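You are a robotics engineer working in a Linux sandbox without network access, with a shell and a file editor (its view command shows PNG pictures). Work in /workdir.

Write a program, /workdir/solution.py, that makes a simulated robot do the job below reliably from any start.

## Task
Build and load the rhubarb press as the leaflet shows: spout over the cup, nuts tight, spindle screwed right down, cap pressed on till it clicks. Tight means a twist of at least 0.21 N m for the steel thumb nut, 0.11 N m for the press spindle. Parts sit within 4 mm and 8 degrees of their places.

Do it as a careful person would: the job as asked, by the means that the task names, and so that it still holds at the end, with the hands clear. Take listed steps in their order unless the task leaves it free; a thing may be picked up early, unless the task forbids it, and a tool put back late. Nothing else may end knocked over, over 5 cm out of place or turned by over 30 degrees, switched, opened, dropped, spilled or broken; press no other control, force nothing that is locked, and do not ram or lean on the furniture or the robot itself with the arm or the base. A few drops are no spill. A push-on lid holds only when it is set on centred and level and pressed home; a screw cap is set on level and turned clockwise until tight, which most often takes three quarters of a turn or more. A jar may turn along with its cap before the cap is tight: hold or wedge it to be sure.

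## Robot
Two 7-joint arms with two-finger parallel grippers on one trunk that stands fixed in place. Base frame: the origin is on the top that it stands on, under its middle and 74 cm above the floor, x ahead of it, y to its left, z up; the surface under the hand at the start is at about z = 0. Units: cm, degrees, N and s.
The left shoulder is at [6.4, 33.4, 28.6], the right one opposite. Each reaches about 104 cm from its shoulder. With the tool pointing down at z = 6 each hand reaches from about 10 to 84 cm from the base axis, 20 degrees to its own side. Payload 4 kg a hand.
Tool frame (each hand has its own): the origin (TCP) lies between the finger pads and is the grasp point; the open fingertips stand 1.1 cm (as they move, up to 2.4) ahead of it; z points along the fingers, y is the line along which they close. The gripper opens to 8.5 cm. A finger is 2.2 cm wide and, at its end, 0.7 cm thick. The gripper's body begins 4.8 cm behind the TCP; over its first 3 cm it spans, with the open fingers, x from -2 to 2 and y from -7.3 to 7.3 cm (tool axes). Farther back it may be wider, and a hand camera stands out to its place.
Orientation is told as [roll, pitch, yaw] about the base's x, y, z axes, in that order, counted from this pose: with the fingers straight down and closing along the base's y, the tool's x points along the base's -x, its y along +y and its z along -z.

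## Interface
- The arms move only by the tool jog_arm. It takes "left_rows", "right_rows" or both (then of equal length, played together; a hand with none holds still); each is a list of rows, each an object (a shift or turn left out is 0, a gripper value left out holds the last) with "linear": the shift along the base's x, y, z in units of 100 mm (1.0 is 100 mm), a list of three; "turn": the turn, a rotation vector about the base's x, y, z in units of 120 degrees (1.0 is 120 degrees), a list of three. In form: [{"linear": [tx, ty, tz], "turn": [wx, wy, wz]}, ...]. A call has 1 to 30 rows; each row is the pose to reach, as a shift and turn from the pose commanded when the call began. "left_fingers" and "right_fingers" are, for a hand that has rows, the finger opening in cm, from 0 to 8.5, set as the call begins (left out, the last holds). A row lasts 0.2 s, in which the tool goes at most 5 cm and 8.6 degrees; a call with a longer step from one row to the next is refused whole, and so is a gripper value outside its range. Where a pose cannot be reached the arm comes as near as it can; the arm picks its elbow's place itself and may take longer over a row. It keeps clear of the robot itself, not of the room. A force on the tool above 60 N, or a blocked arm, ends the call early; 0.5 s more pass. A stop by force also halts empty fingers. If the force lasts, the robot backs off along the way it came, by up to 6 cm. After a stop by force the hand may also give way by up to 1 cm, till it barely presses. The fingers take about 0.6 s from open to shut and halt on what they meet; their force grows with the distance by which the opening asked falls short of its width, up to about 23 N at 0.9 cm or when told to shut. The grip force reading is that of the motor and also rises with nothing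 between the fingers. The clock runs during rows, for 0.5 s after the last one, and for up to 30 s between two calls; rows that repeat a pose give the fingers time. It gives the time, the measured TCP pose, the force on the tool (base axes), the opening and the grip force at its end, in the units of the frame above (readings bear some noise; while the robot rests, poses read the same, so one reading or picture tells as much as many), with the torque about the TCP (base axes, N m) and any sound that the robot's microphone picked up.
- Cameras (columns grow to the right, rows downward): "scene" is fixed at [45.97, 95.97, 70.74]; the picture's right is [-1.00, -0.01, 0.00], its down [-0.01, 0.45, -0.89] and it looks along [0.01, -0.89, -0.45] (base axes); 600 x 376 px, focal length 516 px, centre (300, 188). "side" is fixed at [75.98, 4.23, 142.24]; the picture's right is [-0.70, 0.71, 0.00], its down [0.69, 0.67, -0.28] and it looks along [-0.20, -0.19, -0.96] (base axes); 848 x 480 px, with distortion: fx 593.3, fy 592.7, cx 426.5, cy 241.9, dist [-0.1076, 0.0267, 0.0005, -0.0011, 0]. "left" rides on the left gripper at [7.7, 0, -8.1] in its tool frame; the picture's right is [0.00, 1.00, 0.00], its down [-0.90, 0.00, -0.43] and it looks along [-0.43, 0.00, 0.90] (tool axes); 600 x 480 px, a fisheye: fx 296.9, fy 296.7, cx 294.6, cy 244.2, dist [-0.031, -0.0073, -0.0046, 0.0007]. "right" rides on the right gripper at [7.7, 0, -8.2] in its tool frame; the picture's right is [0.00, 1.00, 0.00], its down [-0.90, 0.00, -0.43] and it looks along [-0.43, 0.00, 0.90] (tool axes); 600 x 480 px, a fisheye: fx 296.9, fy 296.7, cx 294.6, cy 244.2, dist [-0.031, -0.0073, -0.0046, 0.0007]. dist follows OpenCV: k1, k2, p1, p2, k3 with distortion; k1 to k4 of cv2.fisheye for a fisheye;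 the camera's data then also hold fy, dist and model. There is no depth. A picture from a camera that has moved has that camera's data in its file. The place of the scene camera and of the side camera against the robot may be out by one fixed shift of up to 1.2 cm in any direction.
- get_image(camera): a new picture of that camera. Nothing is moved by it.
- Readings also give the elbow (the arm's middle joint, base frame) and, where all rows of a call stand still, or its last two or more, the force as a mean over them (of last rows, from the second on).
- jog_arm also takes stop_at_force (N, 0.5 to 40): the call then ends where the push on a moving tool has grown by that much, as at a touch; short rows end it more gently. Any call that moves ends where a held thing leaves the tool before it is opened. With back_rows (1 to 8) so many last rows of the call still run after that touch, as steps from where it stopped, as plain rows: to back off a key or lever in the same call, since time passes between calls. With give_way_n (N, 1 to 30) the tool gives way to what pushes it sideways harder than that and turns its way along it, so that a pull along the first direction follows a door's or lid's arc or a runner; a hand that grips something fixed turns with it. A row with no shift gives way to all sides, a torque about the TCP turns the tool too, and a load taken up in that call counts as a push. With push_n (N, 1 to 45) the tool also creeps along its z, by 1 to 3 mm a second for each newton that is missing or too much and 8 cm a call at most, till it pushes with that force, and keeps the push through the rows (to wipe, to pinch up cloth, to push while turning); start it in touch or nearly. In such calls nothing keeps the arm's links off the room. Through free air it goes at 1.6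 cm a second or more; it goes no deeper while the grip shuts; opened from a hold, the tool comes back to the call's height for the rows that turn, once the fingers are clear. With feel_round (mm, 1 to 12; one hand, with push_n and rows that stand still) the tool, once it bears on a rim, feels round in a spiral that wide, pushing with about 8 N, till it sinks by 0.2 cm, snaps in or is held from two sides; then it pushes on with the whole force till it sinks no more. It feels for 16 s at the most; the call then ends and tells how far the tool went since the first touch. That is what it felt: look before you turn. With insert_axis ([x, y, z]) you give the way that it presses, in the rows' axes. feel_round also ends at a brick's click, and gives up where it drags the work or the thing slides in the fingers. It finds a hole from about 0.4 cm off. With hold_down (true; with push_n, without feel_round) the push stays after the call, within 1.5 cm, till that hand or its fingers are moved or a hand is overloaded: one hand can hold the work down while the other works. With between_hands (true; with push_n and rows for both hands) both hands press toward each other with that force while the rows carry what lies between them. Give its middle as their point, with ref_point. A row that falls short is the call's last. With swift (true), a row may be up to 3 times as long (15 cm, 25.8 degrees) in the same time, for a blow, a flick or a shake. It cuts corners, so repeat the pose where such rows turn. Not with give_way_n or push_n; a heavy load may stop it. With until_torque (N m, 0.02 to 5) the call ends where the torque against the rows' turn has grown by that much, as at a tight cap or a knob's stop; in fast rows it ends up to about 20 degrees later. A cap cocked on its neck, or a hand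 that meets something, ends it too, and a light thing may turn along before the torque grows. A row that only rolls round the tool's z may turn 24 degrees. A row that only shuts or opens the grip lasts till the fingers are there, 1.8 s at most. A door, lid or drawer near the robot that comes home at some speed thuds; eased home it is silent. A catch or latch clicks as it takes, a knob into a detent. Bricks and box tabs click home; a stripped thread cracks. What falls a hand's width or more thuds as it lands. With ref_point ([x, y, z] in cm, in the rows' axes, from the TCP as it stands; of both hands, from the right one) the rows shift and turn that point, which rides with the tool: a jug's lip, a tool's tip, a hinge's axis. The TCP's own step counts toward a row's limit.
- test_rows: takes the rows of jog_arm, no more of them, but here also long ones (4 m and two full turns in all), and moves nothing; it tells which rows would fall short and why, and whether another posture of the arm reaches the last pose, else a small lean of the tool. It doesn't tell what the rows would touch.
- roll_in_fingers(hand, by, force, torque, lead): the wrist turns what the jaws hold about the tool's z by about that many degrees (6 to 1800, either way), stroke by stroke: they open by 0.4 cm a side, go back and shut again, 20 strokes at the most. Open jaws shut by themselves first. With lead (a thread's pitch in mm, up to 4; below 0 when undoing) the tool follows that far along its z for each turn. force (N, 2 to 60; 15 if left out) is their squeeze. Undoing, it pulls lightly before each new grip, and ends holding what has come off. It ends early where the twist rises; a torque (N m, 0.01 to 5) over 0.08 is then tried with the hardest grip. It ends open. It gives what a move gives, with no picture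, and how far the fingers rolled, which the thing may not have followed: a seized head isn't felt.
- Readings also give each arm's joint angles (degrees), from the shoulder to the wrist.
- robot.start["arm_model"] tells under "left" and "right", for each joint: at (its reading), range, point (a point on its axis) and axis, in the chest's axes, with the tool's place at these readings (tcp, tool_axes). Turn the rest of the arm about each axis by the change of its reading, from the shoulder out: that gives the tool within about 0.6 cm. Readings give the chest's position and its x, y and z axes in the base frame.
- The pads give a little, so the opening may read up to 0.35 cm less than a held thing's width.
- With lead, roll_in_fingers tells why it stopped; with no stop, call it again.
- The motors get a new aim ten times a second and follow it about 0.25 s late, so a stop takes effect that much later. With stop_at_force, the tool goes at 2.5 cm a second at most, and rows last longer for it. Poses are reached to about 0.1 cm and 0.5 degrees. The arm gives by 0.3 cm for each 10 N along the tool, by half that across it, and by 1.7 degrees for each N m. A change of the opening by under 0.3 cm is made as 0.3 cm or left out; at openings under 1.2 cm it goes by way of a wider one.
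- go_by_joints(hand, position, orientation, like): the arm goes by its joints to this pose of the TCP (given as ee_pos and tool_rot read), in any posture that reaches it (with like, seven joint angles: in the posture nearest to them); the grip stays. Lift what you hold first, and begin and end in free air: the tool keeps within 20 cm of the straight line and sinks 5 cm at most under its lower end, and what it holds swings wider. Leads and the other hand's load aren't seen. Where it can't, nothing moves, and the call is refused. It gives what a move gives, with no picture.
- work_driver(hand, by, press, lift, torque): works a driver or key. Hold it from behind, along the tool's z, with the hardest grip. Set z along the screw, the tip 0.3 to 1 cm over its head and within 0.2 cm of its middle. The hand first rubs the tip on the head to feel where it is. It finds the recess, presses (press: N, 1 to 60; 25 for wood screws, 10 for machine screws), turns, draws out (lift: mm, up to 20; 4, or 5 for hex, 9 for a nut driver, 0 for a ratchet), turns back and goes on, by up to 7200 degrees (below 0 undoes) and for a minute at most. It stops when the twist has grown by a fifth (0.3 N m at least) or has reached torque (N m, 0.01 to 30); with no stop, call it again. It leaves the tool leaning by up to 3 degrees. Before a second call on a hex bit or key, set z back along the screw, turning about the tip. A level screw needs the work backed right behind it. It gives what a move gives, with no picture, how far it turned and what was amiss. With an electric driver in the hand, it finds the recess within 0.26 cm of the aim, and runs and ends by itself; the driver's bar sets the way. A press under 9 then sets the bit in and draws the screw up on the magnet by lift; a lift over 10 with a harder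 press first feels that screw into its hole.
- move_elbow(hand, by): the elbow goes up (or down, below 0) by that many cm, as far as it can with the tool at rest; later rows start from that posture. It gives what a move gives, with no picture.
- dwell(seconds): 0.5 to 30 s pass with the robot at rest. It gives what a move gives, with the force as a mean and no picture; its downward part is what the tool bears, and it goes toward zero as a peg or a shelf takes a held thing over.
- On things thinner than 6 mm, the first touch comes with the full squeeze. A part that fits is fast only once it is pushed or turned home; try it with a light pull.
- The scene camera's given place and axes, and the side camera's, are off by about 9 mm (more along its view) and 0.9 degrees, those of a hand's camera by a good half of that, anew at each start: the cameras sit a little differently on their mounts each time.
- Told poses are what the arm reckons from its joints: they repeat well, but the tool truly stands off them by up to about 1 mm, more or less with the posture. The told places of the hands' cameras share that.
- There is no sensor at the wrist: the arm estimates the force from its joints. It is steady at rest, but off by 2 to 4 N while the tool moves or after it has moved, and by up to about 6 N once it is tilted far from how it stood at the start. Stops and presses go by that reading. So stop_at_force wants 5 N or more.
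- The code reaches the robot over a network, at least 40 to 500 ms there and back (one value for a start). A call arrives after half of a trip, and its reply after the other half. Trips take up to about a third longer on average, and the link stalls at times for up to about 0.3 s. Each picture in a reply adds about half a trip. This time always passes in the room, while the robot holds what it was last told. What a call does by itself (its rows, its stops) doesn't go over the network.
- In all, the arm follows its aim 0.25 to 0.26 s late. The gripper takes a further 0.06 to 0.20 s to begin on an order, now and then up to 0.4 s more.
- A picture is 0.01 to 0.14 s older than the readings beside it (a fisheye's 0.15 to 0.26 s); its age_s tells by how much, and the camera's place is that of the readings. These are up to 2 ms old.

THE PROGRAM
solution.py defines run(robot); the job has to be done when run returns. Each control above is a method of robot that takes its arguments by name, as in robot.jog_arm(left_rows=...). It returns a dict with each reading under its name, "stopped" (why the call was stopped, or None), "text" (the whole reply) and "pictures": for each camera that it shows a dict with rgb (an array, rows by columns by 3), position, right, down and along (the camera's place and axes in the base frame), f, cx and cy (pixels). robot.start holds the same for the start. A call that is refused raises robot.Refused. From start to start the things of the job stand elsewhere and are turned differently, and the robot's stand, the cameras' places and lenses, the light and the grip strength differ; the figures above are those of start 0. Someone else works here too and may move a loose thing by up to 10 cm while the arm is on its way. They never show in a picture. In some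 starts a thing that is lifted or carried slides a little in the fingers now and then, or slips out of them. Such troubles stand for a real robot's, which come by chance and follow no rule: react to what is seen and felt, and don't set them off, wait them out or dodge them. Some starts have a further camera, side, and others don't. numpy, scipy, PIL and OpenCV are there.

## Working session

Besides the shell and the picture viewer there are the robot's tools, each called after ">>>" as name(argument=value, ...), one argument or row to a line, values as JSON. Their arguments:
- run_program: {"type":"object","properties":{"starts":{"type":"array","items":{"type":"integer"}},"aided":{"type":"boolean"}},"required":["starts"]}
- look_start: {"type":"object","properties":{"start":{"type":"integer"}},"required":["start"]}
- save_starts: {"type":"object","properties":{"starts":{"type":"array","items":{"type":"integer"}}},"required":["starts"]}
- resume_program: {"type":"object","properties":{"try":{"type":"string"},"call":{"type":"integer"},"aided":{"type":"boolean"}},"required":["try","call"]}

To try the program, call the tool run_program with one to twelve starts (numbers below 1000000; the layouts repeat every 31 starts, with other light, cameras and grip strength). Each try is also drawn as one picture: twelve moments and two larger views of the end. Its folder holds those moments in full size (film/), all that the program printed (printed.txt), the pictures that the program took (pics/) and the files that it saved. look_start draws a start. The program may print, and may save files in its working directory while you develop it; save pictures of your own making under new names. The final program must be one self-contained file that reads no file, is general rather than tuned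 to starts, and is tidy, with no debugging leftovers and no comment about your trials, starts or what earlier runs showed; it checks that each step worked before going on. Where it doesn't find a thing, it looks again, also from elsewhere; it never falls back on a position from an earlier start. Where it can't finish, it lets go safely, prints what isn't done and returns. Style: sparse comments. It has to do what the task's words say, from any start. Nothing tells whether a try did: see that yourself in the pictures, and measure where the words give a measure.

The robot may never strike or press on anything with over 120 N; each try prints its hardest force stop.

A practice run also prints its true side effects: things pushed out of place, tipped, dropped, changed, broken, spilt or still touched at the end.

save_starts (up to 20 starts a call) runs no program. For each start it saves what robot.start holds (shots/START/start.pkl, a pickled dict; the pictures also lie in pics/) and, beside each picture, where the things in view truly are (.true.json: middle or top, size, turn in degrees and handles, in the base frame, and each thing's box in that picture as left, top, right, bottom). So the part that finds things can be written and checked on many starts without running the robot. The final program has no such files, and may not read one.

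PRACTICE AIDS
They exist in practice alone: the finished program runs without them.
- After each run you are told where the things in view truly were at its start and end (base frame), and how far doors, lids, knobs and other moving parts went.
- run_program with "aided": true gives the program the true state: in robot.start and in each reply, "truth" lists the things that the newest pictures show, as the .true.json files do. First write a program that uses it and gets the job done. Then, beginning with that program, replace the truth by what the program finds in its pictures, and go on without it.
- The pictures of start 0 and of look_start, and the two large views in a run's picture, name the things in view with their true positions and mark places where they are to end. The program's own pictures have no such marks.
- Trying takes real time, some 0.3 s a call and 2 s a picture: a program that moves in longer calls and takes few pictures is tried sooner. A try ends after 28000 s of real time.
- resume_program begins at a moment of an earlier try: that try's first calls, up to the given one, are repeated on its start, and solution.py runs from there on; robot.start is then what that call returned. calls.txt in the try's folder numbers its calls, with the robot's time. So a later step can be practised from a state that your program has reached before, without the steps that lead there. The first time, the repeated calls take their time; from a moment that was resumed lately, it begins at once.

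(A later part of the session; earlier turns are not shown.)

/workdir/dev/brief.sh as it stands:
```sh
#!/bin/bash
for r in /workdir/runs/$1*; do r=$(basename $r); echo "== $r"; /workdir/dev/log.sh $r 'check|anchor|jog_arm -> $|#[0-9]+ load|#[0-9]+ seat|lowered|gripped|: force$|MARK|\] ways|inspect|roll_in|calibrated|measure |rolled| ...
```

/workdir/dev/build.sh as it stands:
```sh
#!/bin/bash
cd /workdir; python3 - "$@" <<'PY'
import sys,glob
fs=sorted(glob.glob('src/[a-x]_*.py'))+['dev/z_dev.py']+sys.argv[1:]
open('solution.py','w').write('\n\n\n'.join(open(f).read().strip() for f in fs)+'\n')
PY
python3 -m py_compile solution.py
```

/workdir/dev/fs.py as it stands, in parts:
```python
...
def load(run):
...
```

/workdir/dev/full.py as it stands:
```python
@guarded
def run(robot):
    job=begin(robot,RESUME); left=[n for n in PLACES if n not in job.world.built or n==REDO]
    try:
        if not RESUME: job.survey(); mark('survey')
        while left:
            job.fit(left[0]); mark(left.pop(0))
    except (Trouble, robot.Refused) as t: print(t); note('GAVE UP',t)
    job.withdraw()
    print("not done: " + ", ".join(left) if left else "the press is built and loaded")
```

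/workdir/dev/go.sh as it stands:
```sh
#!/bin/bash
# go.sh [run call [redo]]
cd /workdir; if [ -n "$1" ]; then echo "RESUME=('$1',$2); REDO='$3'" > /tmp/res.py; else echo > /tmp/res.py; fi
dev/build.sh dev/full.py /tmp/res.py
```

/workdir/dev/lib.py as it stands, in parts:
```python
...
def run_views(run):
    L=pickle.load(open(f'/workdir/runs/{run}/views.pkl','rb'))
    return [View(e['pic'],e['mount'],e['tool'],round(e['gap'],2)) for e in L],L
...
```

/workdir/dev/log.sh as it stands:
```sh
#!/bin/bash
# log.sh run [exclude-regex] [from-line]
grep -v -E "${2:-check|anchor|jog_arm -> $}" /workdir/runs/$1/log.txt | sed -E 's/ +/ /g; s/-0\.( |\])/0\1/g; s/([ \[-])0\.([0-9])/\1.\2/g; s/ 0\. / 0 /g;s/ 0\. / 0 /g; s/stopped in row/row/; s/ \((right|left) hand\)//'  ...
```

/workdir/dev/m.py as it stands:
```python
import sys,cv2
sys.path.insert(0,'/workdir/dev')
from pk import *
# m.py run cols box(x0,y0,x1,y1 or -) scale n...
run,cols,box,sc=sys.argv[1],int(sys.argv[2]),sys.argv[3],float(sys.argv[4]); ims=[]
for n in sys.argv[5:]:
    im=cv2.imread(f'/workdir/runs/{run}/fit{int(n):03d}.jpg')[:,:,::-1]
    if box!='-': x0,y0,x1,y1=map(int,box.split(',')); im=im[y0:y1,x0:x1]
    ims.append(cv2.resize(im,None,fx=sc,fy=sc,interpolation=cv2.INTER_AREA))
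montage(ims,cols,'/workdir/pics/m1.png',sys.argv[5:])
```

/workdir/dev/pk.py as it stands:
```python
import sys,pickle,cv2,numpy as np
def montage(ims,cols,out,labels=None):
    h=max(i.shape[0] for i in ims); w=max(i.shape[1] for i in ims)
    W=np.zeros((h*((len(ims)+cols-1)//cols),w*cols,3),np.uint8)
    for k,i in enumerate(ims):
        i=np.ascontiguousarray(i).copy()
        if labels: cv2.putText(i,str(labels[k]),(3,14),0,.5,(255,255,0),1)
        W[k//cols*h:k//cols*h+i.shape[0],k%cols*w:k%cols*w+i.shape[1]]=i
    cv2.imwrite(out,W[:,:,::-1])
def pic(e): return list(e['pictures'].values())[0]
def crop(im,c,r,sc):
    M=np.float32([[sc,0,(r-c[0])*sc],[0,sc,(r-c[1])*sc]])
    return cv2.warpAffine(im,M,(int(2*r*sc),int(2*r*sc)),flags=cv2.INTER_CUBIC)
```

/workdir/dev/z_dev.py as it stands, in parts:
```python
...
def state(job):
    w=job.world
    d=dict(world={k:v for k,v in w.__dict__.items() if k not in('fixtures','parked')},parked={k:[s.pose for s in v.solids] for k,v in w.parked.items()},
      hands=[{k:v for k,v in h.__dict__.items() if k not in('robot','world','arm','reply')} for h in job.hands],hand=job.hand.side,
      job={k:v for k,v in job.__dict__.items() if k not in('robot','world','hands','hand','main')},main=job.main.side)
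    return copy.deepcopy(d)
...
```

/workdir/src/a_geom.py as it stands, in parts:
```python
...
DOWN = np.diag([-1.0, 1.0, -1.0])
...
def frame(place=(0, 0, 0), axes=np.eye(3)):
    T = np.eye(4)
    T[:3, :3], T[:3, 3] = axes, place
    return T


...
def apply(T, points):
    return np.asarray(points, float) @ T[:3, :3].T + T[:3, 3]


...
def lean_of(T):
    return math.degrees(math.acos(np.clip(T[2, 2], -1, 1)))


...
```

>>> run_program(
  starts=[38,48,49,50,51,52],
  aided=true,
)

```text
start 38: the program ran to its end; ended at 120 s after 47 calls; force stops 0; side effects: none; picture: runs/033_start38/film.png
truly, at the start (base frame, cm): press base middle [42.0, -37.4, 9.2], turned -55.0 degrees; juice cup middle [53.6, -15.1, 1.8], turned -62.0 degrees; juice strainer middle [23.4, 7.0, 1.3], turned -108.0 degrees; juice pan middle [67.3, -33.5, 1.1], turned -134.0 degrees; press basket middle [90.9, -48.0, 2.9], turned 116.0 degrees; rhubarb pulp bag middle [80.8, -40.6, 0.9], turned 46.0 degrees; drain disc middle [67.2, -55.3, 0.5], turned 44.0 degrees; rhubarb pulp bag middle [60.7, -44.7, 0.9], turned -26.0 degrees; press plate middle [58.9, -60.7, 1.4], turned -160.0 degrees; press beam middle [15.3, -8.4, 0.9], turned -165.0 degrees; press handle middle [20.5, -30.3, 0.7], turned 136.0 degrees; steel thumb nut middle [45.0, -12.5, 0.8], turned -89.0 degrees; steel thumb nut middle [34.2, -23.5, 0.8], turned 155.0 degrees; press spindle middle [36.7, -2.3, 1.4], turned -173.0 degrees; spindle cap middle [27.0, -2.1, 0.9], turned 14.0 degrees; rhubarb press leaflet middle [31.5, -60.3, 13.3], turned 135.0 degrees
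truly, at the end (base frame, cm): press base middle [42.0, -37.4, 9.2], turned -55.0 degrees; juice cup middle [37.1, -40.9, 2.8], turned -147.0 degrees; juice strainer middle [23.4, 7.0, 1.3], turned -108.0 degrees; juice pan middle [67.3, -33.5, 1.1], turned -134.0 degrees; press basket middle [90.9, -48.0, 2.9], turned 116.0 degrees; rhubarb pulp bag middle [80.8, -40.6, 0.9], turned 46.0 degrees; drain disc middle [67.2, -55.3, 0.5], turned 44.0 degrees; rhubarb pulp bag middle [60.7, -44.7, 0.9], turned -26.0 degrees; press plate middle [58.9, -60.7, 1.4], turned -160.0 degrees; press beam middle [15.3, -8.4, 0.9], turned -165.0 degrees; press handle middle [20.5, -30.3, 0.7], turned 136.0 degrees; steel thumb nut middle [45.0, -12.5, 0.8], turned -89.0 degrees; steel thumb nut middle [34.2, -23.5, 0.8], turned 155.0 degrees; press spindle middle [36.7, -2.3, 1.4], turned -173.0 degrees; spindle cap middle [27.0, -2.1, 0.9], turned 14.0 degrees; rhubarb press leaflet middle [31.5, -60.3, 13.3], turned 135.0 degrees
EXC PicklingError("Can't pickle <class '<run_path>.Hold'>: import of module '<run_path>' failed") mark:1945 < run:1989 < run:1972

start 48: the program ran to its end; ended at 134 s after 52 calls; force stops 0; side effects: none; picture: runs/033_start48/film.png
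truly, at the start (base frame, cm): press base middle [51.8, -36.8, 9.2], turned -46.0 degrees; juice cup middle [56.5, -18.3, 1.8], turned 151.0 degrees; juice strainer middle [17.5, -34.1, 1.3], turned 65.0 degrees; juice pan middle [76.1, -41.0, 1.1], turned 137.0 degrees; press basket middle [81.4, -55.9, 2.9], turned 136.0 degrees; rhubarb pulp bag middle [67.7, -30.5, 0.9], turned -21.0 degrees; drain disc middle [72.8, -74.1, 0.5], turned 49.0 degrees; rhubarb pulp bag middle [56.8, -53.4, 0.9], turned 48.0 degrees; press plate middle [61.0, -64.7, 1.4], turned 96.0 degrees; press beam middle [24.7, -7.9, 0.9], turned 135.0 degrees; press handle middle [33.0, -30.7, 0.7], turned -55.0 degrees; steel thumb nut middle [43.0, -21.5, 0.8], turned 125.0 degrees; steel thumb nut middle [34.9, -41.6, 0.8], turned -177.0 degrees; press spindle middle [45.9, -15.4, 4.2], turned 145.0 degrees; spindle cap middle [38.7, 3.2, 0.9], turned 7.0 degrees; spindle holder middle [45.9, -15.4, 2.3], turned 145.0 degrees
truly, at the end (base frame, cm): press base middle [51.8, -36.8, 9.2], turned -46.0 degrees; juice cup middle [47.5, -40.9, 2.8], turned 135.0 degrees; juice strainer middle [17.5, -34.1, 1.3], turned 65.0 degrees; juice pan middle [76.1, -41.0, 1.1], turned 137.0 degrees; press basket middle [81.4, -55.9, 2.9], turned 136.0 degrees; rhubarb pulp bag middle [67.7, -30.5, 0.9], turned -21.0 degrees; drain disc middle [72.8, -74.1, 0.5], turned 49.0 degrees; rhubarb pulp bag middle [56.8, -53.4, 0.9], turned 48.0 degrees; press plate middle [61.0, -64.7, 1.4], turned 96.0 degrees; press beam middle [24.7, -7.9, 0.9], turned 135.0 degrees; press handle middle [33.0, -30.7, 0.7], turned -55.0 degrees; steel thumb nut middle [43.0, -21.5, 0.8], turned 125.0 degrees;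 steel thumb nut middle [34.9, -41.6, 0.8], turned -177.0 degrees; press spindle middle [45.9, -15.4, 4.2], turned 145.0 degrees; spindle cap middle [38.7, 3.2, 0.9], turned 7.0 degrees; rhubarb press leaflet middle [36.4, -64.5, 13.3], turned 136.0 degrees
EXC PicklingError("Can't pickle <class '<run_path>.Hold'>: import of module '<run_path>' failed") mark:1945 < run:1989 < run:1972

start 49: the program ran to its end; ended at 124 s after 48 calls; force stops 0; side effects: none; picture: runs/033_start49/film.png
truly, at the start (base frame, cm): press base middle [51.5, -33.5, 9.2], turned 142.0 degrees; juice cup middle [60.1, -16.9, 1.8], turned -133.0 degrees; juice strainer middle [27.8, 3.1, 1.3], turned -113.0 degrees; juice pan middle [69.7, -46.8, 1.1], turned 128.0 degrees; press basket middle [86.6, -51.0, 2.9], turned -27.0 degrees; rhubarb pulp bag middle [57.2, -54.6, 0.9], turned 157.0 degrees; drain disc middle [78.4, -58.9, 0.5], turned 54.0 degrees; rhubarb pulp bag middle [64.5, -67.4, 0.9], turned -129.0 degrees; press plate middle [45.8, -50.3, 1.4], turned -42.0 degrees; press beam middle [17.9, -14.4, 0.9], turned 170.0 degrees; press handle middle [22.5, -38.5, 0.7], turned -4.0 degrees; steel thumb nut middle [52.4, -9.2, 0.8], turned -51.0 degrees; steel thumb nut middle [44.9, -12.7, 0.8], turned -149.0 degrees; press spindle middle [36.4, -11.5, 1.4], turned 168.0 degrees; spindle cap middle [34.9, -2.1, 0.9], turned 79.0 degrees; rhubarb press leaflet middle [38.1, -68.9, 13.3], turned 145.0 degrees
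truly, at the end (base frame, cm): press base middle [51.5, -33.5, 9.2], turned 142.0 degrees; juice cup middle [55.2, -28.8, 2.8], turned 144.0 degrees; juice strainer middle [27.8, 3.1, 1.3], turned -113.0 degrees; juice pan middle [69.7, -46.8, 1.1], turned 128.0 degrees; press basket middle [86.6, -51.0, 2.9], turned -27.0 degrees; rhubarb pulp bag middle [57.2, -54.6, 0.9], turned 157.0 degrees; drain disc middle [78.4, -58.9, 0.5], turned 54.0 degrees; rhubarb pulp bag middle [64.5, -67.4, 0.9], turned -129.0 degrees; press plate middle [45.8, -50.3, 1.4], turned -42.0 degrees; press beam middle [17.9, -14.4, 0.9], turned 170.0 degrees; press handle middle [22.5, -38.5, 0.7], turned -4.0 degrees; steel thumb nut middle [52.4, -9.2, 0.8], turned -51.0 degrees; steel thumb nut middle [44.9, -12.7, 0.8], turned -149.0 degrees; press spindle middle [36.4, -11.5, 1.4], turned 168.0 degrees; spindle cap middle [34.9, -2.1, 0.9], turned 79.0 degrees; spindle holder middle [37.5, -16.3, 2.3], turned 135.0 degrees
EXC PicklingError("Can't pickle <class '<run_path>.Hold'>: import of module '<run_path>' failed") mark:1945 < run:1989 < run:1972

start 50: the program ran to its end; ended at 104 s after 47 calls; force stops 0; side effects: none; picture: runs/033_start50/film.png
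truly, at the start (base frame, cm): press base middle [45.9, -27.6, 9.2], turned -36.0 degrees; juice cup middle [57.1, -9.6, 1.8], turned -90.0 degrees; juice strainer middle [42.2, 3.6, 1.3], turned -48.0 degrees; juice pan middle [67.8, -35.0, 1.1], turned 134.0 degrees; press basket middle [75.9, -48.4, 2.9], turned 143.0 degrees; rhubarb pulp bag middle [55.4, -41.6, 0.9], turned 133.0 degrees; drain disc middle [68.4, -64.6, 0.5], turned 134.0 degrees; rhubarb pulp bag middle [35.4, -40.3, 0.9], turned -120.0 degrees; press plate middle [56.3, -55.1, 1.4], turned -9.0 degrees; press beam middle [11.9, -16.9, 0.9], turned 21.0 degrees; press handle middle [23.1, -30.5, 0.7], turned -32.0 degrees; steel thumb nut middle [37.2, -11.9, 0.8], turned 3.0 degrees; steel thumb nut middle [27.9, -19.0, 0.8], turned 155.0 degrees; press spindle middle [45.3, -5.2, 1.4], turned -73.0 degrees; spindle cap middle [23.1, -2.6, 0.9], turned -164.0 degrees; rhubarb press leaflet middle [24.0, -56.9, 13.3], turned 146.0 degrees
truly, at the end (base frame, cm): press base middle [45.9, -27.6, 9.2], turned -36.0 degrees; juice cup middle [42.4, -32.5, 2.8], turned -126.0 degrees; juice strainer middle [42.2, 3.6, 1.3], turned -48.0 degrees; juice pan middle [67.8, -35.0, 1.1], turned 134.0 degrees; press basket middle [75.9, -48.4, 2.9], turned 143.0 degrees; rhubarb pulp bag middle [55.4, -41.6, 0.9], turned 133.0 degrees; drain disc middle [68.4, -64.6, 0.5], turned 134.0 degrees; rhubarb pulp bag middle [35.4, -40.3, 0.9], turned -120.0 degrees; press plate middle [56.3, -55.1, 1.4], turned -9.0 degrees; press beam middle [11.9, -16.9, 0.9], turned 21.0 degrees; press handle middle [23.1, -30.5, 0.7], turned -32.0 degrees; steel thumb nut middle [37.2, -11.9, 0.8], turned 3.0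 degrees; steel thumb nut middle [27.9, -19.0, 0.8], turned 155.0 degrees; press spindle middle [45.3, -5.2, 1.4], turned -73.0 degrees; spindle cap middle [23.1, -2.6, 0.9], turned -164.0 degrees; rhubarb press leaflet middle [24.0, -56.9, 13.3], turned 146.0 degrees
EXC PicklingError("Can't pickle <class '<run_path>.Hold'>: import of module '<run_path>' failed") mark:1945 < run:1989 < run:1972

start 51: the program ran to its end; ended at 101 s after 44 calls; force stops 0; side effects: none; picture: runs/033_start51/film.png
truly, at the start (base frame, cm): press base middle [54.1, -35.7, 9.2], turned 135.0 degrees; juice cup middle [55.5, -14.0, 1.8], turned -130.0 degrees; juice strainer middle [61.9, -20.5, 1.3], turned 34.0 degrees; juice pan middle [74.5, -42.2, 1.1], turned 133.0 degrees; press basket middle [86.0, -52.5, 2.9], turned 136.0 degrees; rhubarb pulp bag middle [64.9, -52.3, 0.9], turned -146.0 degrees; drain disc middle [72.5, -72.9, 0.5], turned 132.0 degrees; rhubarb pulp bag middle [63.0, -67.5, 0.9], turned -121.0 degrees; press plate middle [55.8, -56.9, 1.4], turned -62.0 degrees; press beam middle [29.6, -10.9, 0.9], turned -129.0 degrees; press handle middle [23.3, -27.7, 0.7], turned 40.0 degrees; steel thumb nut middle [46.8, -22.9, 0.8], turned 66.0 degrees; steel thumb nut middle [40.1, -42.5, 0.8], turned 116.0 degrees; press spindle middle [42.3, -19.8, 1.4], turned 43.0 degrees; spindle cap middle [29.4, 0.9, 0.9], turned -137.0 degrees; rhubarb press leaflet middle [30.5, -57.3, 13.3], turned 141.0 degrees
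truly, at the end (base frame, cm): press base middle [54.1, -35.7, 9.2], turned 135.0 degrees; juice cup middle [58.3, -31.4, 2.8], turned 165.0 degrees; juice strainer middle [61.9, -20.5, 1.3], turned 34.0 degrees; juice pan middle [74.5, -42.2, 1.1], turned 133.0 degrees; press basket middle [86.0, -52.5, 2.9], turned 136.0 degrees; rhubarb pulp bag middle [64.9, -52.3, 0.9], turned -146.0 degrees; drain disc middle [72.5, -72.9, 0.5], turned 132.0 degrees; rhubarb pulp bag middle [63.0, -67.5, 0.9], turned -121.0 degrees; press plate middle [55.8, -56.9, 1.4], turned -62.0 degrees; press beam middle [29.6, -10.9, 0.9], turned -129.0 degrees; press handle middle [23.3, -27.7, 0.7], turned 40.0 degrees; steel thumb nut middle [46.8, -22.9, 0.8], turned 66.0 degrees; steel thumb nut middle [40.1, -42.5, 0.8], turned 116.0 degrees; press spindle middle [42.3, -19.8, 1.4], turned 43.0 degrees; spindle cap middle [29.4, 0.9, 0.9], turned -137.0 degrees; rhubarb press leaflet middle [30.5, -57.3, 13.3], turned 141.0 degrees
EXC PicklingError("Can't pickle <class '<run_path>.Hold'>: import of module '<run_path>' failed") mark:1945 < run:1989 < run:1972

start 52: the program ran to its end; ended at 92 s after 43 calls; force stops 0; side effects: none; picture: runs/033_start52/film.png
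truly, at the start (base frame, cm): press base middle [46.9, -42.2, 9.2], turned -36.0 degrees; juice cup middle [51.4, -16.1, 1.8], turned 139.0 degrees; juice strainer middle [45.1, -20.9, 1.3], turned 137.0 degrees; juice pan middle [74.8, -42.4, 1.1], turned 137.0 degrees; press basket middle [85.9, -49.3, 2.9], turned -131.0 degrees; rhubarb pulp bag middle [58.6, -29.9, 0.9], turned 92.0 degrees; drain disc middle [65.0, -73.0, 0.5], turned -166.0 degrees; rhubarb pulp bag middle [75.1, -58.3, 0.9], turned 141.0 degrees; press plate middle [59.0, -55.5, 1.4], turned 177.0 degrees; press beam middle [25.1, -17.8, 0.9], turned -137.0 degrees; press handle middle [28.6, -27.5, 0.7], turned -37.0 degrees; steel thumb nut middle [53.3, -23.5, 0.8], turned 149.0 degrees; steel thumb nut middle [40.1, -28.4, 0.8], turned 126.0 degrees; press spindle middle [39.1, -12.2, 1.4], turned -27.0 degrees; spindle cap middle [28.4, -4.1, 0.9], turned 26.0 degrees; rhubarb press leaflet middle [26.9, -54.4, 13.3], turned 135.0 degrees
truly, at the end (base frame, cm): press base middle [46.9, -42.2, 9.2], turned -36.0 degrees; juice cup middle [43.5, -47.1, 2.8], turned 133.0 degrees; juice strainer middle [45.1, -20.9, 1.3], turned 137.0 degrees; juice pan middle [74.8, -42.4, 1.1], turned 137.0 degrees; press basket middle [85.9, -49.3, 2.9], turned -131.0 degrees; rhubarb pulp bag middle [58.6, -29.9, 0.9], turned 92.0 degrees; drain disc middle [65.0, -73.0, 0.5], turned -166.0 degrees; rhubarb pulp bag middle [75.1, -58.3, 0.9], turned 141.0 degrees; press plate middle [59.0, -55.5, 1.4], turned 177.0 degrees; press beam middle [25.1, -17.8, 0.9], turned -137.0 degrees; press handle middle [28.6, -27.5, 0.7], turned -37.0 degrees; steel thumb nut middle [53.3, -23.5, 0.8],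 turned 149.0 degrees; steel thumb nut middle [40.1, -28.4, 0.8], turned 126.0 degrees; press spindle middle [39.1, -12.2, 1.4], turned -27.0 degrees; spindle cap middle [28.4, -4.1, 0.9], turned 26.0 degrees; rhubarb press leaflet middle [26.9, -54.4, 13.3], turned 135.0 degrees
EXC PicklingError("Can't pickle <class '<run_path>.Hold'>: import of module '<run_path>' failed") mark:1945 < run:1989 < run:1972
```

```bash
cd /workdir && sed -i "s/if k not in('robot','world','arm','reply')}/if k not in('robot','world','arm','reply','hold')}/" dev/z_dev.py && export OMP_NUM_THREADS=1 OPENBLAS_NUM_THREADS=1 && (python3 dev/dry.py 17 18 19 & python3 dev/dry.py 20 21; wait); ls -d runs/03[123]* | xargs -n1 basename > /tmp/l; (python3 dev/fs.py $(sed -n '1~2p' /tmp/l) > /tmp/f1 & python3 dev/fs.py $(sed -n '2~2p' /tmp/l) > /tmp/f2; wait); sort /tmp/f1 /tmp/f2
```

```text
17 r d48 7s | 
20 r d46 8s | 
18 r d44 8s | spindle>r6.8
21 r d43 9s | nut2>r1.05; spindle>r6.8
19 r d43 7s | 
031_start32 7 leaflet .61/.71 vs .25/.52; spindle .22/.57 vs .08/.56
031_start33 8 
031_start36 9 leaflet .57/.66 vs .22/.49; cap .49/.70 vs .13/.59
031_start37 8 leaflet .59/.70 vs .27/.51; bag2 .39/.47 vs .06/.42; spindle .34/.61 vs .08/.29
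031_start38 8 leaflet .58/.67 vs .22/.50
031_start39 7 leaflet .64/.74 vs .24/.52; spindle .35/.58 vs .06/.29
031_start41 8 leaflet .62/.69 vs .22/.47; spindle .33/.71 vs .08/.42
032_start40 7 leaflet .54/.67 vs .27/.52; disc .89/.94 vs .24/.69; spindle .40/.67 vs .08/.42
032_start44 8 
032_start46 7 leaflet .53/.69 vs .23/.54; disc .91/.96 vs .25/.75; spindle .32/.68 vs .09/.40
033_start38 8 leaflet .58/.67 vs .22/.50
033_start49 9 leaflet .66/.77 vs .24/.55; spindle .23/.58 vs .08/.38; cap .45/.74 vs .14/.63
033_start51 7 leaflet .50/.64 vs .27/.53; spindle .18/.48 vs .08/.38Traceback (most recent call last):
  File "/workdir/dev/fs.py", line 36, in <module>
    for r in sys.argv[1:]: evaluate(r)
                           ~~~~~~~~^^^
  File "/workdir/dev/fs.py", line 12, in evaluate
    V,W,P=load(run); base=W.poses['base']
          ~~~~^^^^^
  File "/workdir/dev/fs.py", line 6, in load
    V,L=run_views(run); P=true_poses(start_truth(s))
        ~~~~~~~~~^^^^^
  File "<string>", line 56, in run_views
FileNotFoundError: [Errno 2] No such file or directory: '/workdir/runs/031_start40/views.pkl'
```

```bash
cd /workdir && export OMP_NUM_THREADS=1 OPENBLAS_NUM_THREADS=1; sed -n '2~2p' /tmp/l | tail -n +4 | grep -v 031_start40 > /tmp/l2; (python3 dev/fs.py $(sed -n '1~2p' /tmp/l2) > /tmp/f1 & python3 dev/fs.py $(sed -n '2~2p' /tmp/l2) > /tmp/f2; wait); sort /tmp/f1 /tmp/f2; dev/go.sh
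```

```text
031_start41 8 leaflet .62/.69 vs .22/.47; spindle .33/.71 vs .08/.42
032_start40 7 leaflet .54/.67 vs .27/.52; disc .89/.94 vs .24/.69; spindle .40/.67 vs .08/.42
032_start44 8 
032_start46 7 leaflet .53/.69 vs .23/.54; disc .91/.96 vs .25/.75; spindle .32/.68 vs .09/.40
033_start38 8 leaflet .58/.67 vs .22/.50
033_start49 9 leaflet .66/.77 vs .24/.55; spindle .23/.58 vs .08/.38; cap .45/.74 vs .14/.63
033_start51 7 leaflet .50/.64 vs .27/.53; spindle .18/.48 vs .08/.38
```

>>> run_program(
  starts=[38,53,54,56,57,58],
  aided=true,
)

```text
start 38: the program ran to its end; ended at 1382 s after 438 calls; force stops 0; side effects: none; picture: runs/034_start38/film.png
truly, at the start (base frame, cm): press base middle [42.0, -37.4, 9.2], turned -55.0 degrees; juice cup middle [53.6, -15.1, 1.8], turned -62.0 degrees; juice strainer middle [23.4, 7.0, 1.3], turned -108.0 degrees; juice pan middle [67.3, -33.5, 1.1], turned -134.0 degrees; press basket middle [90.9, -48.0, 2.9], turned 116.0 degrees; rhubarb pulp bag middle [80.8, -40.6, 0.9], turned 46.0 degrees; drain disc middle [67.2, -55.3, 0.5], turned 44.0 degrees; rhubarb pulp bag middle [60.7, -44.7, 0.9], turned -26.0 degrees; press plate middle [58.9, -60.7, 1.4], turned -160.0 degrees; press beam middle [15.3, -8.4, 0.9], turned -165.0 degrees; press handle middle [20.5, -30.3, 0.7], turned 136.0 degrees; steel thumb nut middle [45.0, -12.5, 0.8], turned -89.0 degrees; steel thumb nut middle [34.2, -23.5, 0.8], turned 155.0 degrees; press spindle middle [36.7, -2.3, 1.4], turned -173.0 degrees; spindle cap middle [27.0, -2.1, 0.9], turned 14.0 degrees; rhubarb press leaflet middle [31.5, -60.3, 13.3], turned 135.0 degrees
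truly, at the end (base frame, cm): press base middle [42.0, -37.4, 9.2], turned -55.0 degrees; juice cup middle [37.1, -40.8, 2.8], turned -147.0 degrees; juice strainer middle [37.1, -40.8, 4.1], turned 77.0 degrees; juice pan middle [43.9, -36.2, 6.7], turned -55.0 degrees; press basket middle [44.8, -35.4, 8.9], turned 103.0 degrees; rhubarb pulp bag middle [44.9, -35.5, 6.9], turned 34.0 degrees; drain disc middle [44.9, -35.5, 8.2], turned 5.0 degrees; rhubarb pulp bag middle [45.0, -35.3, 9.6], turned 35.0 degrees; press plate middle [45.0, -35.5, 11.9], turned -155.0 degrees; press beam middle [44.9, -35.4, 16.7], turned 124.0 degrees; press handle middle [44.9, -35.4, 19.7], turned 32.0 degrees; steel thumb nut middle [40.1, -28.6, 18.4], turned -133.0 degrees; steel thumb nut middle [49.6, -42.2, 18.4], turned 90.0 degrees; press spindle middle [44.9, -35.4, 17.4], turned -148.0 degrees; spindle cap middle [44.9, -35.4, 21.2], turned -39.0 degrees
the press is built and loaded

start 53: the program ran to its end; ended at 1393 s after 428 calls; force stops 0; side effects: none; picture: runs/034_start53/film.png
truly, at the start (base frame, cm): press base middle [52.2, -35.0, 9.2], turned 136.0 degrees; juice cup middle [55.5, -14.5, 1.8], turned 97.0 degrees; juice strainer middle [32.5, -28.7, 1.3], turned -175.0 degrees; juice pan middle [77.0, -41.7, 1.1], turned 137.0 degrees; press basket middle [82.3, -55.7, 2.9], turned 111.0 degrees; rhubarb pulp bag middle [46.0, -52.4, 0.9], turned -145.0 degrees; drain disc middle [74.9, -64.1, 0.5], turned -140.0 degrees; rhubarb pulp bag middle [68.5, -50.6, 0.9], turned 50.0 degrees; press plate middle [57.1, -55.1, 1.4], turned 113.0 degrees; press beam middle [19.0, -12.6, 0.9], turned 138.0 degrees; press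 handle middle [37.2, -42.2, 0.7], turned 112.0 degrees; steel thumb nut middle [45.0, -17.5, 0.8], turned -180.0 degrees; steel thumb nut middle [42.5, -22.9, 0.8], turned 148.0 degrees; press spindle middle [41.0, -8.7, 1.4], turned -5.0 degrees; spindle cap middle [31.6, -10.1, 0.9], turned 109.0 degrees; rhubarb press leaflet middle [28.7, -60.9, 13.3], turned 142.0 degrees
truly, at the end (base frame, cm): press base middle [52.2, -35.0, 9.2], turned 136.0 degrees; juice cup middle [56.3, -30.7, 2.8], turned 67.0 degrees; juice strainer middle [56.4, -30.8, 4.1], turned -164.0 degrees; juice pan middle [50.6, -36.6, 6.7], turned 135.0 degrees; press basket middle [49.7, -37.6, 8.9], turned 91.0 degrees; rhubarb pulp bag middle [49.8, -37.5, 9.6], turned -134.0 degrees; drain disc middle [49.7, -37.5, 8.2], turned -95.0 degrees; rhubarb pulp bag middle [49.7, -37.5, 6.9], turned 45.0 degrees; press plate middle [49.8, -37.5, 11.9], turned 129.0 degrees; press beam middle [49.7, -37.5, 16.7], turned -44.0 degrees; press handle middle [49.6, -37.5, 19.7], turned 103.0 degrees; steel thumb nut middle [55.7, -43.3, 18.4], turned 150.0 degrees; steel thumb nut middle [43.8, -31.7, 18.4], turned 87.0 degrees; press spindle middle [49.7, -37.5, 17.4], turned -168.0 degrees; spindle cap middle [49.7, -37.5, 21.2], turned 36.0 degrees
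strainer: the fingers got no proper hold of the strainer
strainer: not where they were: strainer
handle: not where they were: handle
the press is built and loaded

start 54: the program ran to its end; ended at 1250 s after 444 calls; force stops 0; side effects: none; picture: runs/034_start54/film.png
truly, at the start (base frame, cm): press base middle [33.5, -62.1, 9.2], turned 94.0 degrees; juice cup middle [48.3, -59.3, 1.8], turned -92.0 degrees; juice strainer middle [50.4, -69.7, 1.3], turned -91.0 degrees; juice pan middle [45.7, -82.8, 1.1], turned 78.0 degrees; press basket middle [38.5, -97.3, 2.9], turned 1.0 degrees; rhubarb pulp bag middle [16.5, -64.1, 0.9], turned -66.0 degrees; drain disc middle [27.3, -85.7, 0.5], turned 107.0 degrees; rhubarb pulp bag middle [21.1, -94.7, 0.9], turned -160.0 degrees; press plate middle [16.9, -73.9, 1.4], turned -173.0 degrees; press beam middle [39.1, -21.3, 0.9], turned -130.0 degrees; press handle middle [21.6, -45.5, 0.7], turned -159.0 degrees; steel thumb nut middle [40.6, -45.3, 0.8], turned -11.0 degrees; steel thumb nut middle [33.7, -43.6, 0.8], turned 79.0 degrees; press spindle middle [24.0, -31.4, 1.4], turned 141.0 degrees; spindle cap middle [48.5, -34.7, 0.9], turned -81.0 degrees; rhubarb press leaflet middle [-0.5, -61.3, 13.3], turned 93.0 degrees
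truly, at the end (base frame, cm): press base middle [33.4, -62.1, 9.2], turned 94.0 degrees; juice cup middle [39.4, -61.6, 2.8], turned -162.0 degrees; juice strainer middle [39.4, -61.5, 4.1], turned -177.0 degrees; juice pan middle [31.2, -62.2, 6.7], turned 95.0 degrees; press basket middle [29.9, -62.2, 8.9], turned 49.0 degrees; rhubarb pulp bag middle [30.0, -62.3, 6.9], turned -86.0 degrees; drain disc middle [30.0, -62.3, 8.2], turned 100.0 degrees; rhubarb pulp bag middle [30.1, -62.3, 9.6], turned -176.0 degrees; press plate middle [30.0, -62.3, 11.9], turned -139.0 degrees; press beam middle [30.0, -62.4, 16.7], turned 94.0 degrees; press handle middle [30.0, -62.4, 19.7], turned -152.0 degrees; steel thumb nut middle [30.5, -70.6, 18.4], turned -45.0 degrees; steel thumb nut middle [29.3, -54.0, 18.4], turned 0.0 degrees; press spindle middle [30.0, -62.4, 17.4], turned 117.0 degrees; spindle cap middle [30.0, -62.4, 21.2], turned -137.0 degrees
strainer: the strainer stands 0.7 cm too high
strainer: the strainer stands 0.6 cm too high
the press is built and loaded

start 56: the program ran to its end; ended at 1332 s after 436 calls; force stops 0; side effects: none; picture: runs/034_start56/film.png
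truly, at the start (base frame, cm): press base middle [50.9, -24.4, 9.2], turned 57.0 degrees; juice cup middle [42.9, -8.5, 1.8], turned 141.0 degrees; juice strainer middle [40.3, 3.2, 1.3], turned -163.0 degrees; juice pan middle [68.0, -34.7, 1.1], turned 133.0 degrees; press basket middle [78.7, -42.1, 2.9], turned 139.0 degrees; rhubarb pulp bag middle [58.4, -47.9, 0.9], turned -133.0 degrees; drain disc middle [63.8, -58.3, 0.5], turned 62.0 degrees; rhubarb pulp bag middle [37.4, -43.0, 0.9], turned 12.0 degrees; press plate middle [47.3, -52.5, 1.4], turned 76.0 degrees; press beam middle [17.0, -4.5, 0.9], turned -110.0 degrees; press handle middle [26.6, -28.9, 0.7], turned 109.0 degrees; steel thumb nut middle [34.1, -16.8, 0.8], turned 123.0 degrees; steel thumb nut middle [30.4, -21.9, 0.8], turned 141.0 degrees; press spindle middle [32.6, -6.5, 4.2], turned 114.0 degrees; spindle cap middle [34.5, 8.9, 0.9], turned 47.0 degrees; rhubarb press leaflet middle [32.4, -62.5, 13.3], turned 139.0 degrees
truly, at the end (base frame, cm): press base middle [50.9, -24.4, 9.2], turned 57.0 degrees; juice cup middle [56.0, -27.6, 2.8], turned 124.0 degrees; juice strainer middle [56.0, -27.6, 4.1], turned -165.0 degrees; juice pan middle [49.1, -23.2, 6.7], turned 57.0 degrees; press basket middle [47.9, -22.5, 8.9], turned 102.0 degrees; rhubarb pulp bag middle [48.0, -22.6, 9.6], turned -123.0 degrees; drain disc middle [47.9, -22.6, 8.2], turned 60.0 degrees; rhubarb pulp bag middle [48.0, -22.4, 6.9], turned 56.0 degrees; press plate middle [48.0, -22.5, 11.9], turned 118.0 degrees; press beam middle [48.0, -22.5, 16.7], turned -123.0 degrees; press handle middle [48.0, -22.5, 19.7], turned 165.0 degrees; steel thumb nut middle [43.5, -29.5, 18.4], turned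 66.0 degrees; steel thumb nut middle [52.5, -15.5, 18.4], turned 82.0 degrees; press spindle middle [48.0, -22.5, 17.4], turned 75.0 degrees; spindle cap middle [48.0, -22.5, 21.2], turned 59.0 degrees
pan: the pan slipped out of the fingers
beam: the beam slipped out of the fingers
beam: the beam slipped out of the fingers
the press is built and loaded

start 57: the program ran to its end; ended at 1353 s after 536 calls; force stops 0; side effects: none; picture: runs/034_start57/film.png
truly, at the start (base frame, cm): press base middle [54.1, -35.7, 9.2], turned 135.0 degrees; juice cup middle [52.7, -13.3, 1.8], turned 108.0 degrees; juice strainer middle [63.1, -22.8, 1.3], turned -75.0 degrees; juice pan middle [75.8, -43.5, 1.1], turned 137.0 degrees; press basket middle [87.8, -50.0, 2.9], turned 143.0 degrees; rhubarb pulp bag middle [67.7, -54.2, 0.9], turned -137.0 degrees; drain disc middle [73.0, -61.3, 0.5], turned 164.0 degrees; rhubarb pulp bag middle [64.0, -70.3, 0.9], turned -33.0 degrees; press plate middle [57.5, -58.7, 1.4], turned 38.0 degrees; press beam middle [31.7, 1.9, 0.9], turned -45.0 degrees; press handle middle [23.5, -19.9, 0.7], turned -36.0 degrees; steel thumb nut middle [44.5, -23.7, 0.8], turned 127.0 degrees; steel thumb nut middle [33.8, -38.9, 0.8], turned -145.0 degrees; press spindle middle [44.0, -8.7, 1.4], turned 45.0 degrees; spindle cap middle [43.6, 1.8, 0.9], turned 107.0 degrees; rhubarb press leaflet middle [30.9, -61.6, 13.3], turned 131.0 degrees
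truly, at the end (base frame, cm): press base middle [54.1, -35.7, 9.2], turned 135.0 degrees; juice cup middle [58.3, -31.4, 2.8], turned 34.0 degrees; juice strainer middle [58.3, -31.4, 4.1], turned -44.0 degrees; juice pan middle [52.6, -37.2, 6.7], turned 134.0 degrees; press basket middle [51.5, -38.1, 8.9], turned 136.0 degrees; rhubarb pulp bag middle [51.7, -38.1, 6.9], turned -135.0 degrees; drain disc middle [51.6, -38.1, 8.2], turned 175.0 degrees; rhubarb pulp bag middle [51.6, -38.2, 9.6], turned 45.0 degrees; press plate middle [51.6, -38.1, 11.9], turned 69.0 degrees; press beam middle [51.7, -38.2, 16.7], turned -45.0 degrees; press handle middle [23.5, -19.9, 0.7], turned -36.0 degrees; steel thumb nut middle [57.5, -44.0, 18.4], turned 42.0 degrees; steel thumb nut middle [45.8, -32.3, 18.4], turned 113.0 degrees; press spindle middle [43.3, -49.1, 1.4], turned 156.0 degrees; spindle cap middle [43.6, 1.8, 0.9], turned 107.0 degrees
spindle: the spindle does not get tight
spindle: the fingers met something on the way down to the spindle
spindle: the fingers met something on the way down to the spindle
spindle: the fingers met something on the way down to the spindle
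spindle: the spindle does not get tight
spindle: the spindle does not get tight
spindle: the spindle does not get tight
spindle: the spindle does not get tight
spindle: the spindle does not get tight
spindle: the spindle does not get tight
the spindle could not be fitted
not done: spindle, handle, cap

start 58: the program ran to its end; ended at 1220 s after 385 calls; force stops 0; side effects: none; picture: runs/034_start58/film.png
truly, at the start (base frame, cm): press base middle [51.2, -37.1, 9.2], turned 42.0 degrees; juice cup middle [59.7, -18.2, 1.8], turned -97.0 degrees; juice strainer middle [30.3, 0.6, 1.3], turned -95.0 degrees; juice pan middle [77.4, -43.3, 1.1], turned 141.0 degrees; press basket middle [90.7, -49.6, 2.9], turned 135.0 degrees; rhubarb pulp bag middle [65.5, -50.0, 0.9], turned 164.0 degrees; drain disc middle [72.1, -74.6, 0.5], turned 51.0 degrees; rhubarb pulp bag middle [67.7, -62.1, 0.9], turned 14.0 degrees; press plate middle [58.5, -56.3, 1.4], turned -40.0 degrees; press beam middle [25.0, -9.3, 0.9], turned 144.0 degrees; press handle middle [18.9, -23.5, 0.7], turned -55.0 degrees; steel thumb nut middle [49.4, -15.5, 0.8], turned 131.0 degrees; steel thumb nut middle [41.9, -25.7, 0.8], turned 65.0 degrees; press spindle middle [40.3, -12.7, 1.4], turned 98.0 degrees; spindle cap middle [45.5, -1.1, 0.9], turned 120.0 degrees; rhubarb press leaflet middle [38.0, -60.8, 13.3], turned 140.0 degrees
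truly, at the end (base frame, cm): press base middle [51.2, -37.1, 9.2], turned 42.0 degrees; juice cup middle [55.2, -41.5, 2.8], turned -85.0 degrees; juice strainer middle [55.2, -41.5, 4.1], turned 23.0 degrees; juice pan middle [49.8, -35.3, 6.7], turned 48.0 degrees; press basket middle [48.8, -34.4, 8.9], turned 155.0 degrees; rhubarb pulp bag middle [48.8, -34.6, 6.9], turned -138.0 degrees; drain disc middle [48.9, -34.4, 8.2], turned 48.0 degrees; rhubarb pulp bag middle [48.9, -34.6, 9.6], turned 42.0 degrees; press plate middle [48.9, -34.5, 11.9], turned -43.0 degrees; press beam middle [48.8, -34.5, 16.7], turned 43.0 degrees; press handle middle [18.9, -23.5, 0.7], turned -55.0 degrees; steel thumb nut middle [42.7, -40.1, 18.4], turned 99.0 degrees; steel thumb nut middle [55.0, -28.9, 18.4], turned 10.0 degrees; press spindle middle [40.3, -12.7, 1.4], turned 98.0 degrees; spindle cap middle [45.5, -1.1, 0.9], turned 120.0 degrees
bag1: the fingers met something on the way down to the bag1
bag1: not where they were: bag1
nut1: the nut1 slipped out of the fingers
spindle: no hand can get hold of the spindle
spindle: no hand can get hold of the spindle
spindle: no hand can get hold of the spindle
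spindle: no hand can get hold of the spindle
spindle: no hand can get hold of the spindle
spindle: no hand can get hold of the spindle
spindle: no hand can get hold of the spindle
spindle: no hand can get hold of the spindle
spindle: no hand can get hold of the spindle
spindle: no hand can get hold of the spindle
the spindle could not be fitted
not done: spindle, handle, cap
```

```bash
cd /workdir; dev/brief.sh 034 150
```

```text
== 034_start38
[309|p72] stage right spindle 6.80 [ 43.17 -14.47] 24.09
[340|p79] jog_arm -> the right tool went since the first touch: [.0, -.02, -.11]
[342|p79] jog_arm -> the right tool went since the first touch: [-.11, -.1, -3.08] | row 5: it sank and bears again, or is held from two sides; the co
[367|p83] stage right handle .70 [ 56.87 -23.47] 29.13
== 034_start53
[50|p15] TROUBLE strainer the fingers got no proper hold of the strainer
[54|p16] search strainer 1 [-9.05 2.54]
[54|p16] TROUBLE strainer not where they were: strainer
[333|p74] refused it found no way there; nothing moved [ 56.6 36.9 -5.2 110.8 48. 51.7 41. ] [ 56.19 -8.68 63.77 133.5 2.32 8.79 9.22]
[370|p81] search handle 1 [-.71 .41]
[370|p81] TROUBLE handle not where they were: handle
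== 034_start54
[62|p19] TROUBLE strainer the strainer stands .7 cm too high
[72|p21] TROUBLE strainer the strainer stands .6 cm too high
[360|p82] jog_arm -> the right tool went since the first touch: [-.01, .17, -3.14] | row 5: it sank and bears again, or is held from two sides; the co
== 034_start56
[78|p22] go_by_joints -> stopped: the held thing left the tool; the commanded pose is now the measured one
[78|p22] TROUBLE pan the pan slipped out of the fingers
[79|p22] search pan 0 False
[81|p23] search pan 1 [-1.4 -.67]
[214|p55] jog_arm -> row 3: the held thing left the tool; the commanded pose is now the measured one
[214|p55] TROUBLE beam the beam slipped out of the fingers
[215|p55] search beam 0 False
[217|p56] search beam 1 [ .34 -.05]
[228|p59] search beam 1 [.07 .11]
== 034_start57
[327|p75] jog_arm -> the right tool went since the first touch: [-.19, .09, -.03]
[329|p75] jog_arm -> the right tool went since the first touch: [.21, .28, -.04]
[331|p75] jog_arm -> the right tool went since the first touch: [-.13, -.2, -1.04]
[360|p76] TROUBLE spindle the spindle does not get tight
[366|p77] TROUBLE spindle the fingers met something on the way down to the spindle
[534|p85] GAVE UP the spindle could not be fitted
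== 034_start58
[120|p32] TROUBLE bag1 the fingers met something on the way down to the bag1
[124|p33] search bag1 1 [ 6.04 -.04]
[124|p33] TROUBLE bag1 not where they were: bag1
[246|p62] jog_arm -> row 3: the held thing left the tool; the commanded pose is now the measured one
[246|p62] TROUBLE nut1 the nut1 slipped out of the fingers
[247|p62] search nut1 0 False
[249|p63] search nut1 1 [-1.08 .08]
[347|p82] TROUBLE spindle no hand can get hold of the spindle
[383|p82] GAVE UP the spindle could not be fitted
```

```bash
cd /workdir && n=$(grep -n "MARK nut2" runs/034_start57/log.txt | cut -d: -f1); tail -n +$n runs/034_start57/log.txt | head -40 | cut -c1-200
```

```text
[308|p71] MARK nut2 559 s
[308|p71] ways spindle [(22, 34), (27, 28), (32, 22)]
[313|p72] check spindle 0.44 [-0.23  0.15]
[313|p72] check holder 0.72 [0.01 0.03]
[313|p72] check cap 0.61 [-0.09  0.14]
[316|p72] gripped spindle 2.96 [ 0.  -0.2  3.6]
[317|p73]#78 seat spindle 0.44 [ 0.01 -0.06  0.    0.   -0.    0.02]
[321|p74]#79 load spindle 0.46 0.02 0.59 False
[321|p74]#80 anchor 0.82 0.06 [ 0.23 -0.04 -0.    0.   -0.   -0.41]
[324|p75]#81 load spindle 0.46 -0.06 0.59 False
[324|p75]#82 anchor 0.81 0.06 [-0.05 -0.04  0.   -0.   -0.   -0.03]
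[326|p75] jog_arm -> stopped in row 7 (right hand): force
[326|p75] lowered 3.14 [0.8 1.7 1.3]
[327|p75] jog_arm -> the right tool went since the first touch: [-0.19, 0.09, -0.03]
[328|p75] jog_arm -> stopped in row 4 (right hand): force
[328|p75] lowered 3.08 [2.4 3.3 2.1]
[329|p75] jog_arm -> the right tool went since the first touch: [0.21, 0.28, -0.04]
[330|p75] jog_arm -> stopped in row 4 (right hand): force
[330|p75] lowered 3.04 [2.2 1.1 2. ]
[331|p75] jog_arm -> the right tool went since the first touch: [-0.13, -0.2, -1.04]
[333|p75] jog_arm -> stopped in row 9 (right hand): force
[333|p75] lowered -0.17 [-0.5  3.6  2.5]
[338|p76]#83 anchor 0.74 0.30 [-0.19  0.    0.   -0.    0.    0.12]
[341|p76] roll_in_fingers -> fingers rolled: 410.0 | strokes: 3 | stopped: the grip shut on nothing
[341|p76] rolled 410.00 the grip shut on nothing 0.80 1.82 -20.60
[343|p76] roll_in_fingers -> fingers rolled: 0.0 | strokes: 0 | stopped: the jaws are shut, and hold nothing
[343|p76] rolled 0.00 the jaws are shut, and hold nothing 0.80 1.80 -20.40
[345|p76] roll_in_fingers -> fingers rolled: 0.0 | strokes: 0 | stopped: the jaws are shut, and hold nothing
[345|p76] rolled 0.00 the jaws are shut, and hold nothing 0.80 1.80 -20.30
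[347|p76] roll_in_fingers -> fingers rolled: 0.0 | strokes: 0 | stopped: the jaws are shut, and hold nothing
[347|p76] rolled 0.00 the jaws are shut, and hold nothing 0.80 1.80 -20.00
[349|p76] roll_in_fingers -> fingers rolled: 0.0 | strokes: 0 | stopped: the jaws are shut, and hold nothing
[349|p76] rolled 0.00 the jaws are shut, and hold nothing 0.80 1.80 -19.70
[351|p76] roll_in_fingers -> fingers rolled: 0.0 | strokes: 0 | stopped: the jaws are shut, and hold nothing
[351|p76] rolled 0.00 the jaws are shut, and hold nothing 0.80 1.81 -19.40
[353|p76] roll_in_fingers -> fingers rolled: 0.0 | strokes: 0 | stopped: the jaws are shut, and hold nothing
[353|p76] rolled 0.00 the jaws are shut, and hold nothing 0.80 1.81 -19.60
[355|p76] roll_in_fingers -> fingers rolled: 0.0 | strokes: 0 | stopped: the jaws are shut, and hold nothing
[355|p76] rolled 0.00 the jaws are shut, and hold nothing 0.80 1.83 -19.50
[357|p76] roll_in_fingers -> fingers rolled: 0.0 | strokes: 0 | stopped: the jaws are shut, and hold nothing
```

```bash
cd /workdir && python3 dev/m.py 034_start57 2 200,200,1000,960 0.8 78 79 81 83; cat > dev/sp.py <<'E'
exec(open('/workdir/dev/lib.py').read())
for run in sys.argv[1:]:
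    V,L=run_views(run)
    for i,e in enumerate(L):
        if e['load']=='spindle':
            nx=L[i+1] if i+1<len(L) and L[i+1]['load']=='spindle' else e
            T=e['tool']@nx['seat']; t=[t for t in e['truth'] if t['name']=='press spindle']; b=[t for t in e['truth'] if t['name']=='press beam']
            B=e['poses']['base']
            if t: print(run,i+1,'mid est',apply(T,[0,0,3.85]),'true',t[0]['centre'],'tilt',round(lean_of(T),1),t[0]['tilt'],'tip-axis',(T[:2,3]-B[:2,3]),'toolpitch',round(lean_of(e['tool']@frame(axes=DOWN))),'toolx',e['tool'][:2,0], b and np.array(b[0]['centre'][:2])-B[:2,3])
E
python3 dev/sp.py 034_start57 034_start38 034_start54 034_start53 034_start56; python3 - <<'E'
import pickle
L=pickle.load(open('/workdir/runs/034_start57/views.pkl','rb')); print([t for t in L[74]['truth'] if 'spindle' in t['name']])
E
```

```text
034_start57 73 mid est [43.72 -8.66  1.4 ] true [44.0, -8.7, 1.4] tilt 74.8 77 tip-axis [-5.3  32.29] toolpitch 33 toolx [0.58 0.61] [0.1  0.07]
034_start57 74 mid est [ 51.64 -38.22  25.33] true [51.6, -38.3, 25.2] tilt 0.1 3 tip-axis [0.03 0.04] toolpitch 42 toolx [-0.38  0.64] [0.1  0.07]
034_start57 75 mid est [ 51.46 -38.06  22.35] true [51.5, -38.1, 22.3] tilt 0.2 3 tip-axis [-0.02  0.01] toolpitch 42 toolx [-0.38  0.64] [ 0.24 -0.13]
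034_start38 74 mid est [36.78 -2.23  1.4 ] true [36.7, -2.4, 1.4] tilt 76.3 79 tip-axis [-10.86  30.63] toolpitch 10 toolx [0.7  0.69] [-0.06  0.07]
034_start38 75 mid est [ 45.91 -11.82   8.4 ] true [45.9, -11.9, 8.4] tilt 77.1 80 tip-axis [-1.7 21. ] toolpitch 11 toolx [0.69 0.7 ] [-0.06  0.07]
034_start38 77 mid est [ 45.55 -12.43   1.45] true [45.9, -12.1, 1.4] tilt 83.4 77 tip-axis [-2.18 20.4 ] toolpitch 41 toolx [0.54 0.52] [-0.06  0.07]
034_start38 78 mid est [ 44.95 -35.47  25.43] true [45.2, -35.4, 25.9] tilt 0.2 6 tip-axis [0.01 0.01] toolpitch 42 toolx [0.69 0.26] [-0.06  0.07]
034_start38 79 mid est [ 44.99 -35.58  22.34] true [45.2, -35.5, 22.8] tilt 0.1 6 tip-axis [ 0.05 -0.03] toolpitch 42 toolx [0.7  0.25] [-0.05  0.14]
034_start54 80 mid est [ 23.51 -31.24   1.47] true [24.0, -31.4, 1.4] tilt 82.2 77 tip-axis [-10.26  31.59] toolpitch 46 toolx [ 0.69 -0.07] [0.02 0.03]
034_start54 81 mid est [ 29.97 -62.37  25.61] true [29.9, -62.6, 25.8] tilt 0.4 8 tip-axis [0.01 0.04] toolpitch 36 toolx [ 0.46 -0.66] [0.02 0.03]
034_start54 82 mid est [ 30.04 -62.29  22.35] true [29.9, -62.5, 22.6] tilt 0.1 7 tip-axis [-0.01  0.03] toolpitch 36 toolx [ 0.47 -0.67] [-0.04 -0.08]
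034_start53 74 mid est [41.   -8.84  1.4 ] true [41.0, -8.8, 1.4] tilt 75.6 77 tip-axis [-5.95 26.34] toolpitch 34 toolx [-0.63  0.55] [-0.06  0.13]
034_start53 75 mid est [ 49.78 -37.72  25.31] true [49.8, -37.7, 25.4] tilt 0.3 2 tip-axis [ 0.04 -0.09] toolpitch 42 toolx [0.74 0.01] [-0.06  0.13]
034_start53 76 mid est [ 49.62 -37.57  22.37] true [49.6, -37.5, 22.5] tilt 0.2 2 tip-axis [-0.06  0.02] toolpitch 42 toolx [0.74 0.01] [0.01 0.08]
034_start56 82 mid est [32.4  -6.45  4.25] true [32.5, -6.5, 4.2] tilt 0.0 0 tip-axis [-15.48  16.03] toolpitch 0 toolx [0.36 0.93] [ 0.12 -0.03]
034_start56 83 mid est [ 47.83 -22.49  25.4 ] true [47.9, -22.5, 25.4] tilt 0.2 0 tip-axis [-0.06 -0.  ] toolpitch 0 toolx [0.89 0.45] [ 0.12 -0.03]
034_start56 84 mid est [ 47.97 -22.47  22.38] true [48.1, -22.5, 22.4] tilt 0.2 0 tip-axis [-0.    0.03] toolpitch 0 toolx [0.89 0.45] [ 0.03 -0.01]
[{'name': 'press spindle', 'centre': [51.5, -38.1, 22.3], 'size': [3.0, 3.0, 7.7], 'yaw': 114.0, 'tilt': 3, 'foot_top_z': [18.3, 26.3]}, {'name': 'spindle cap', 'centre': [43.6, 1.8, 0.9], 'size': [2.2, 2.2, 1.7], 'yaw': 107.0, 'tilt': 0, 'foot_top_z': [0.0, 1.7]}, {'name': 'spindle holder', 'centre': [37.5, -16.2, 2.3], 'size': [4.4, 4.4, 4.5], 'yaw': 135.0, 'tilt': 0, 'foot_top_z': [0.0, 4.5]}]
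```

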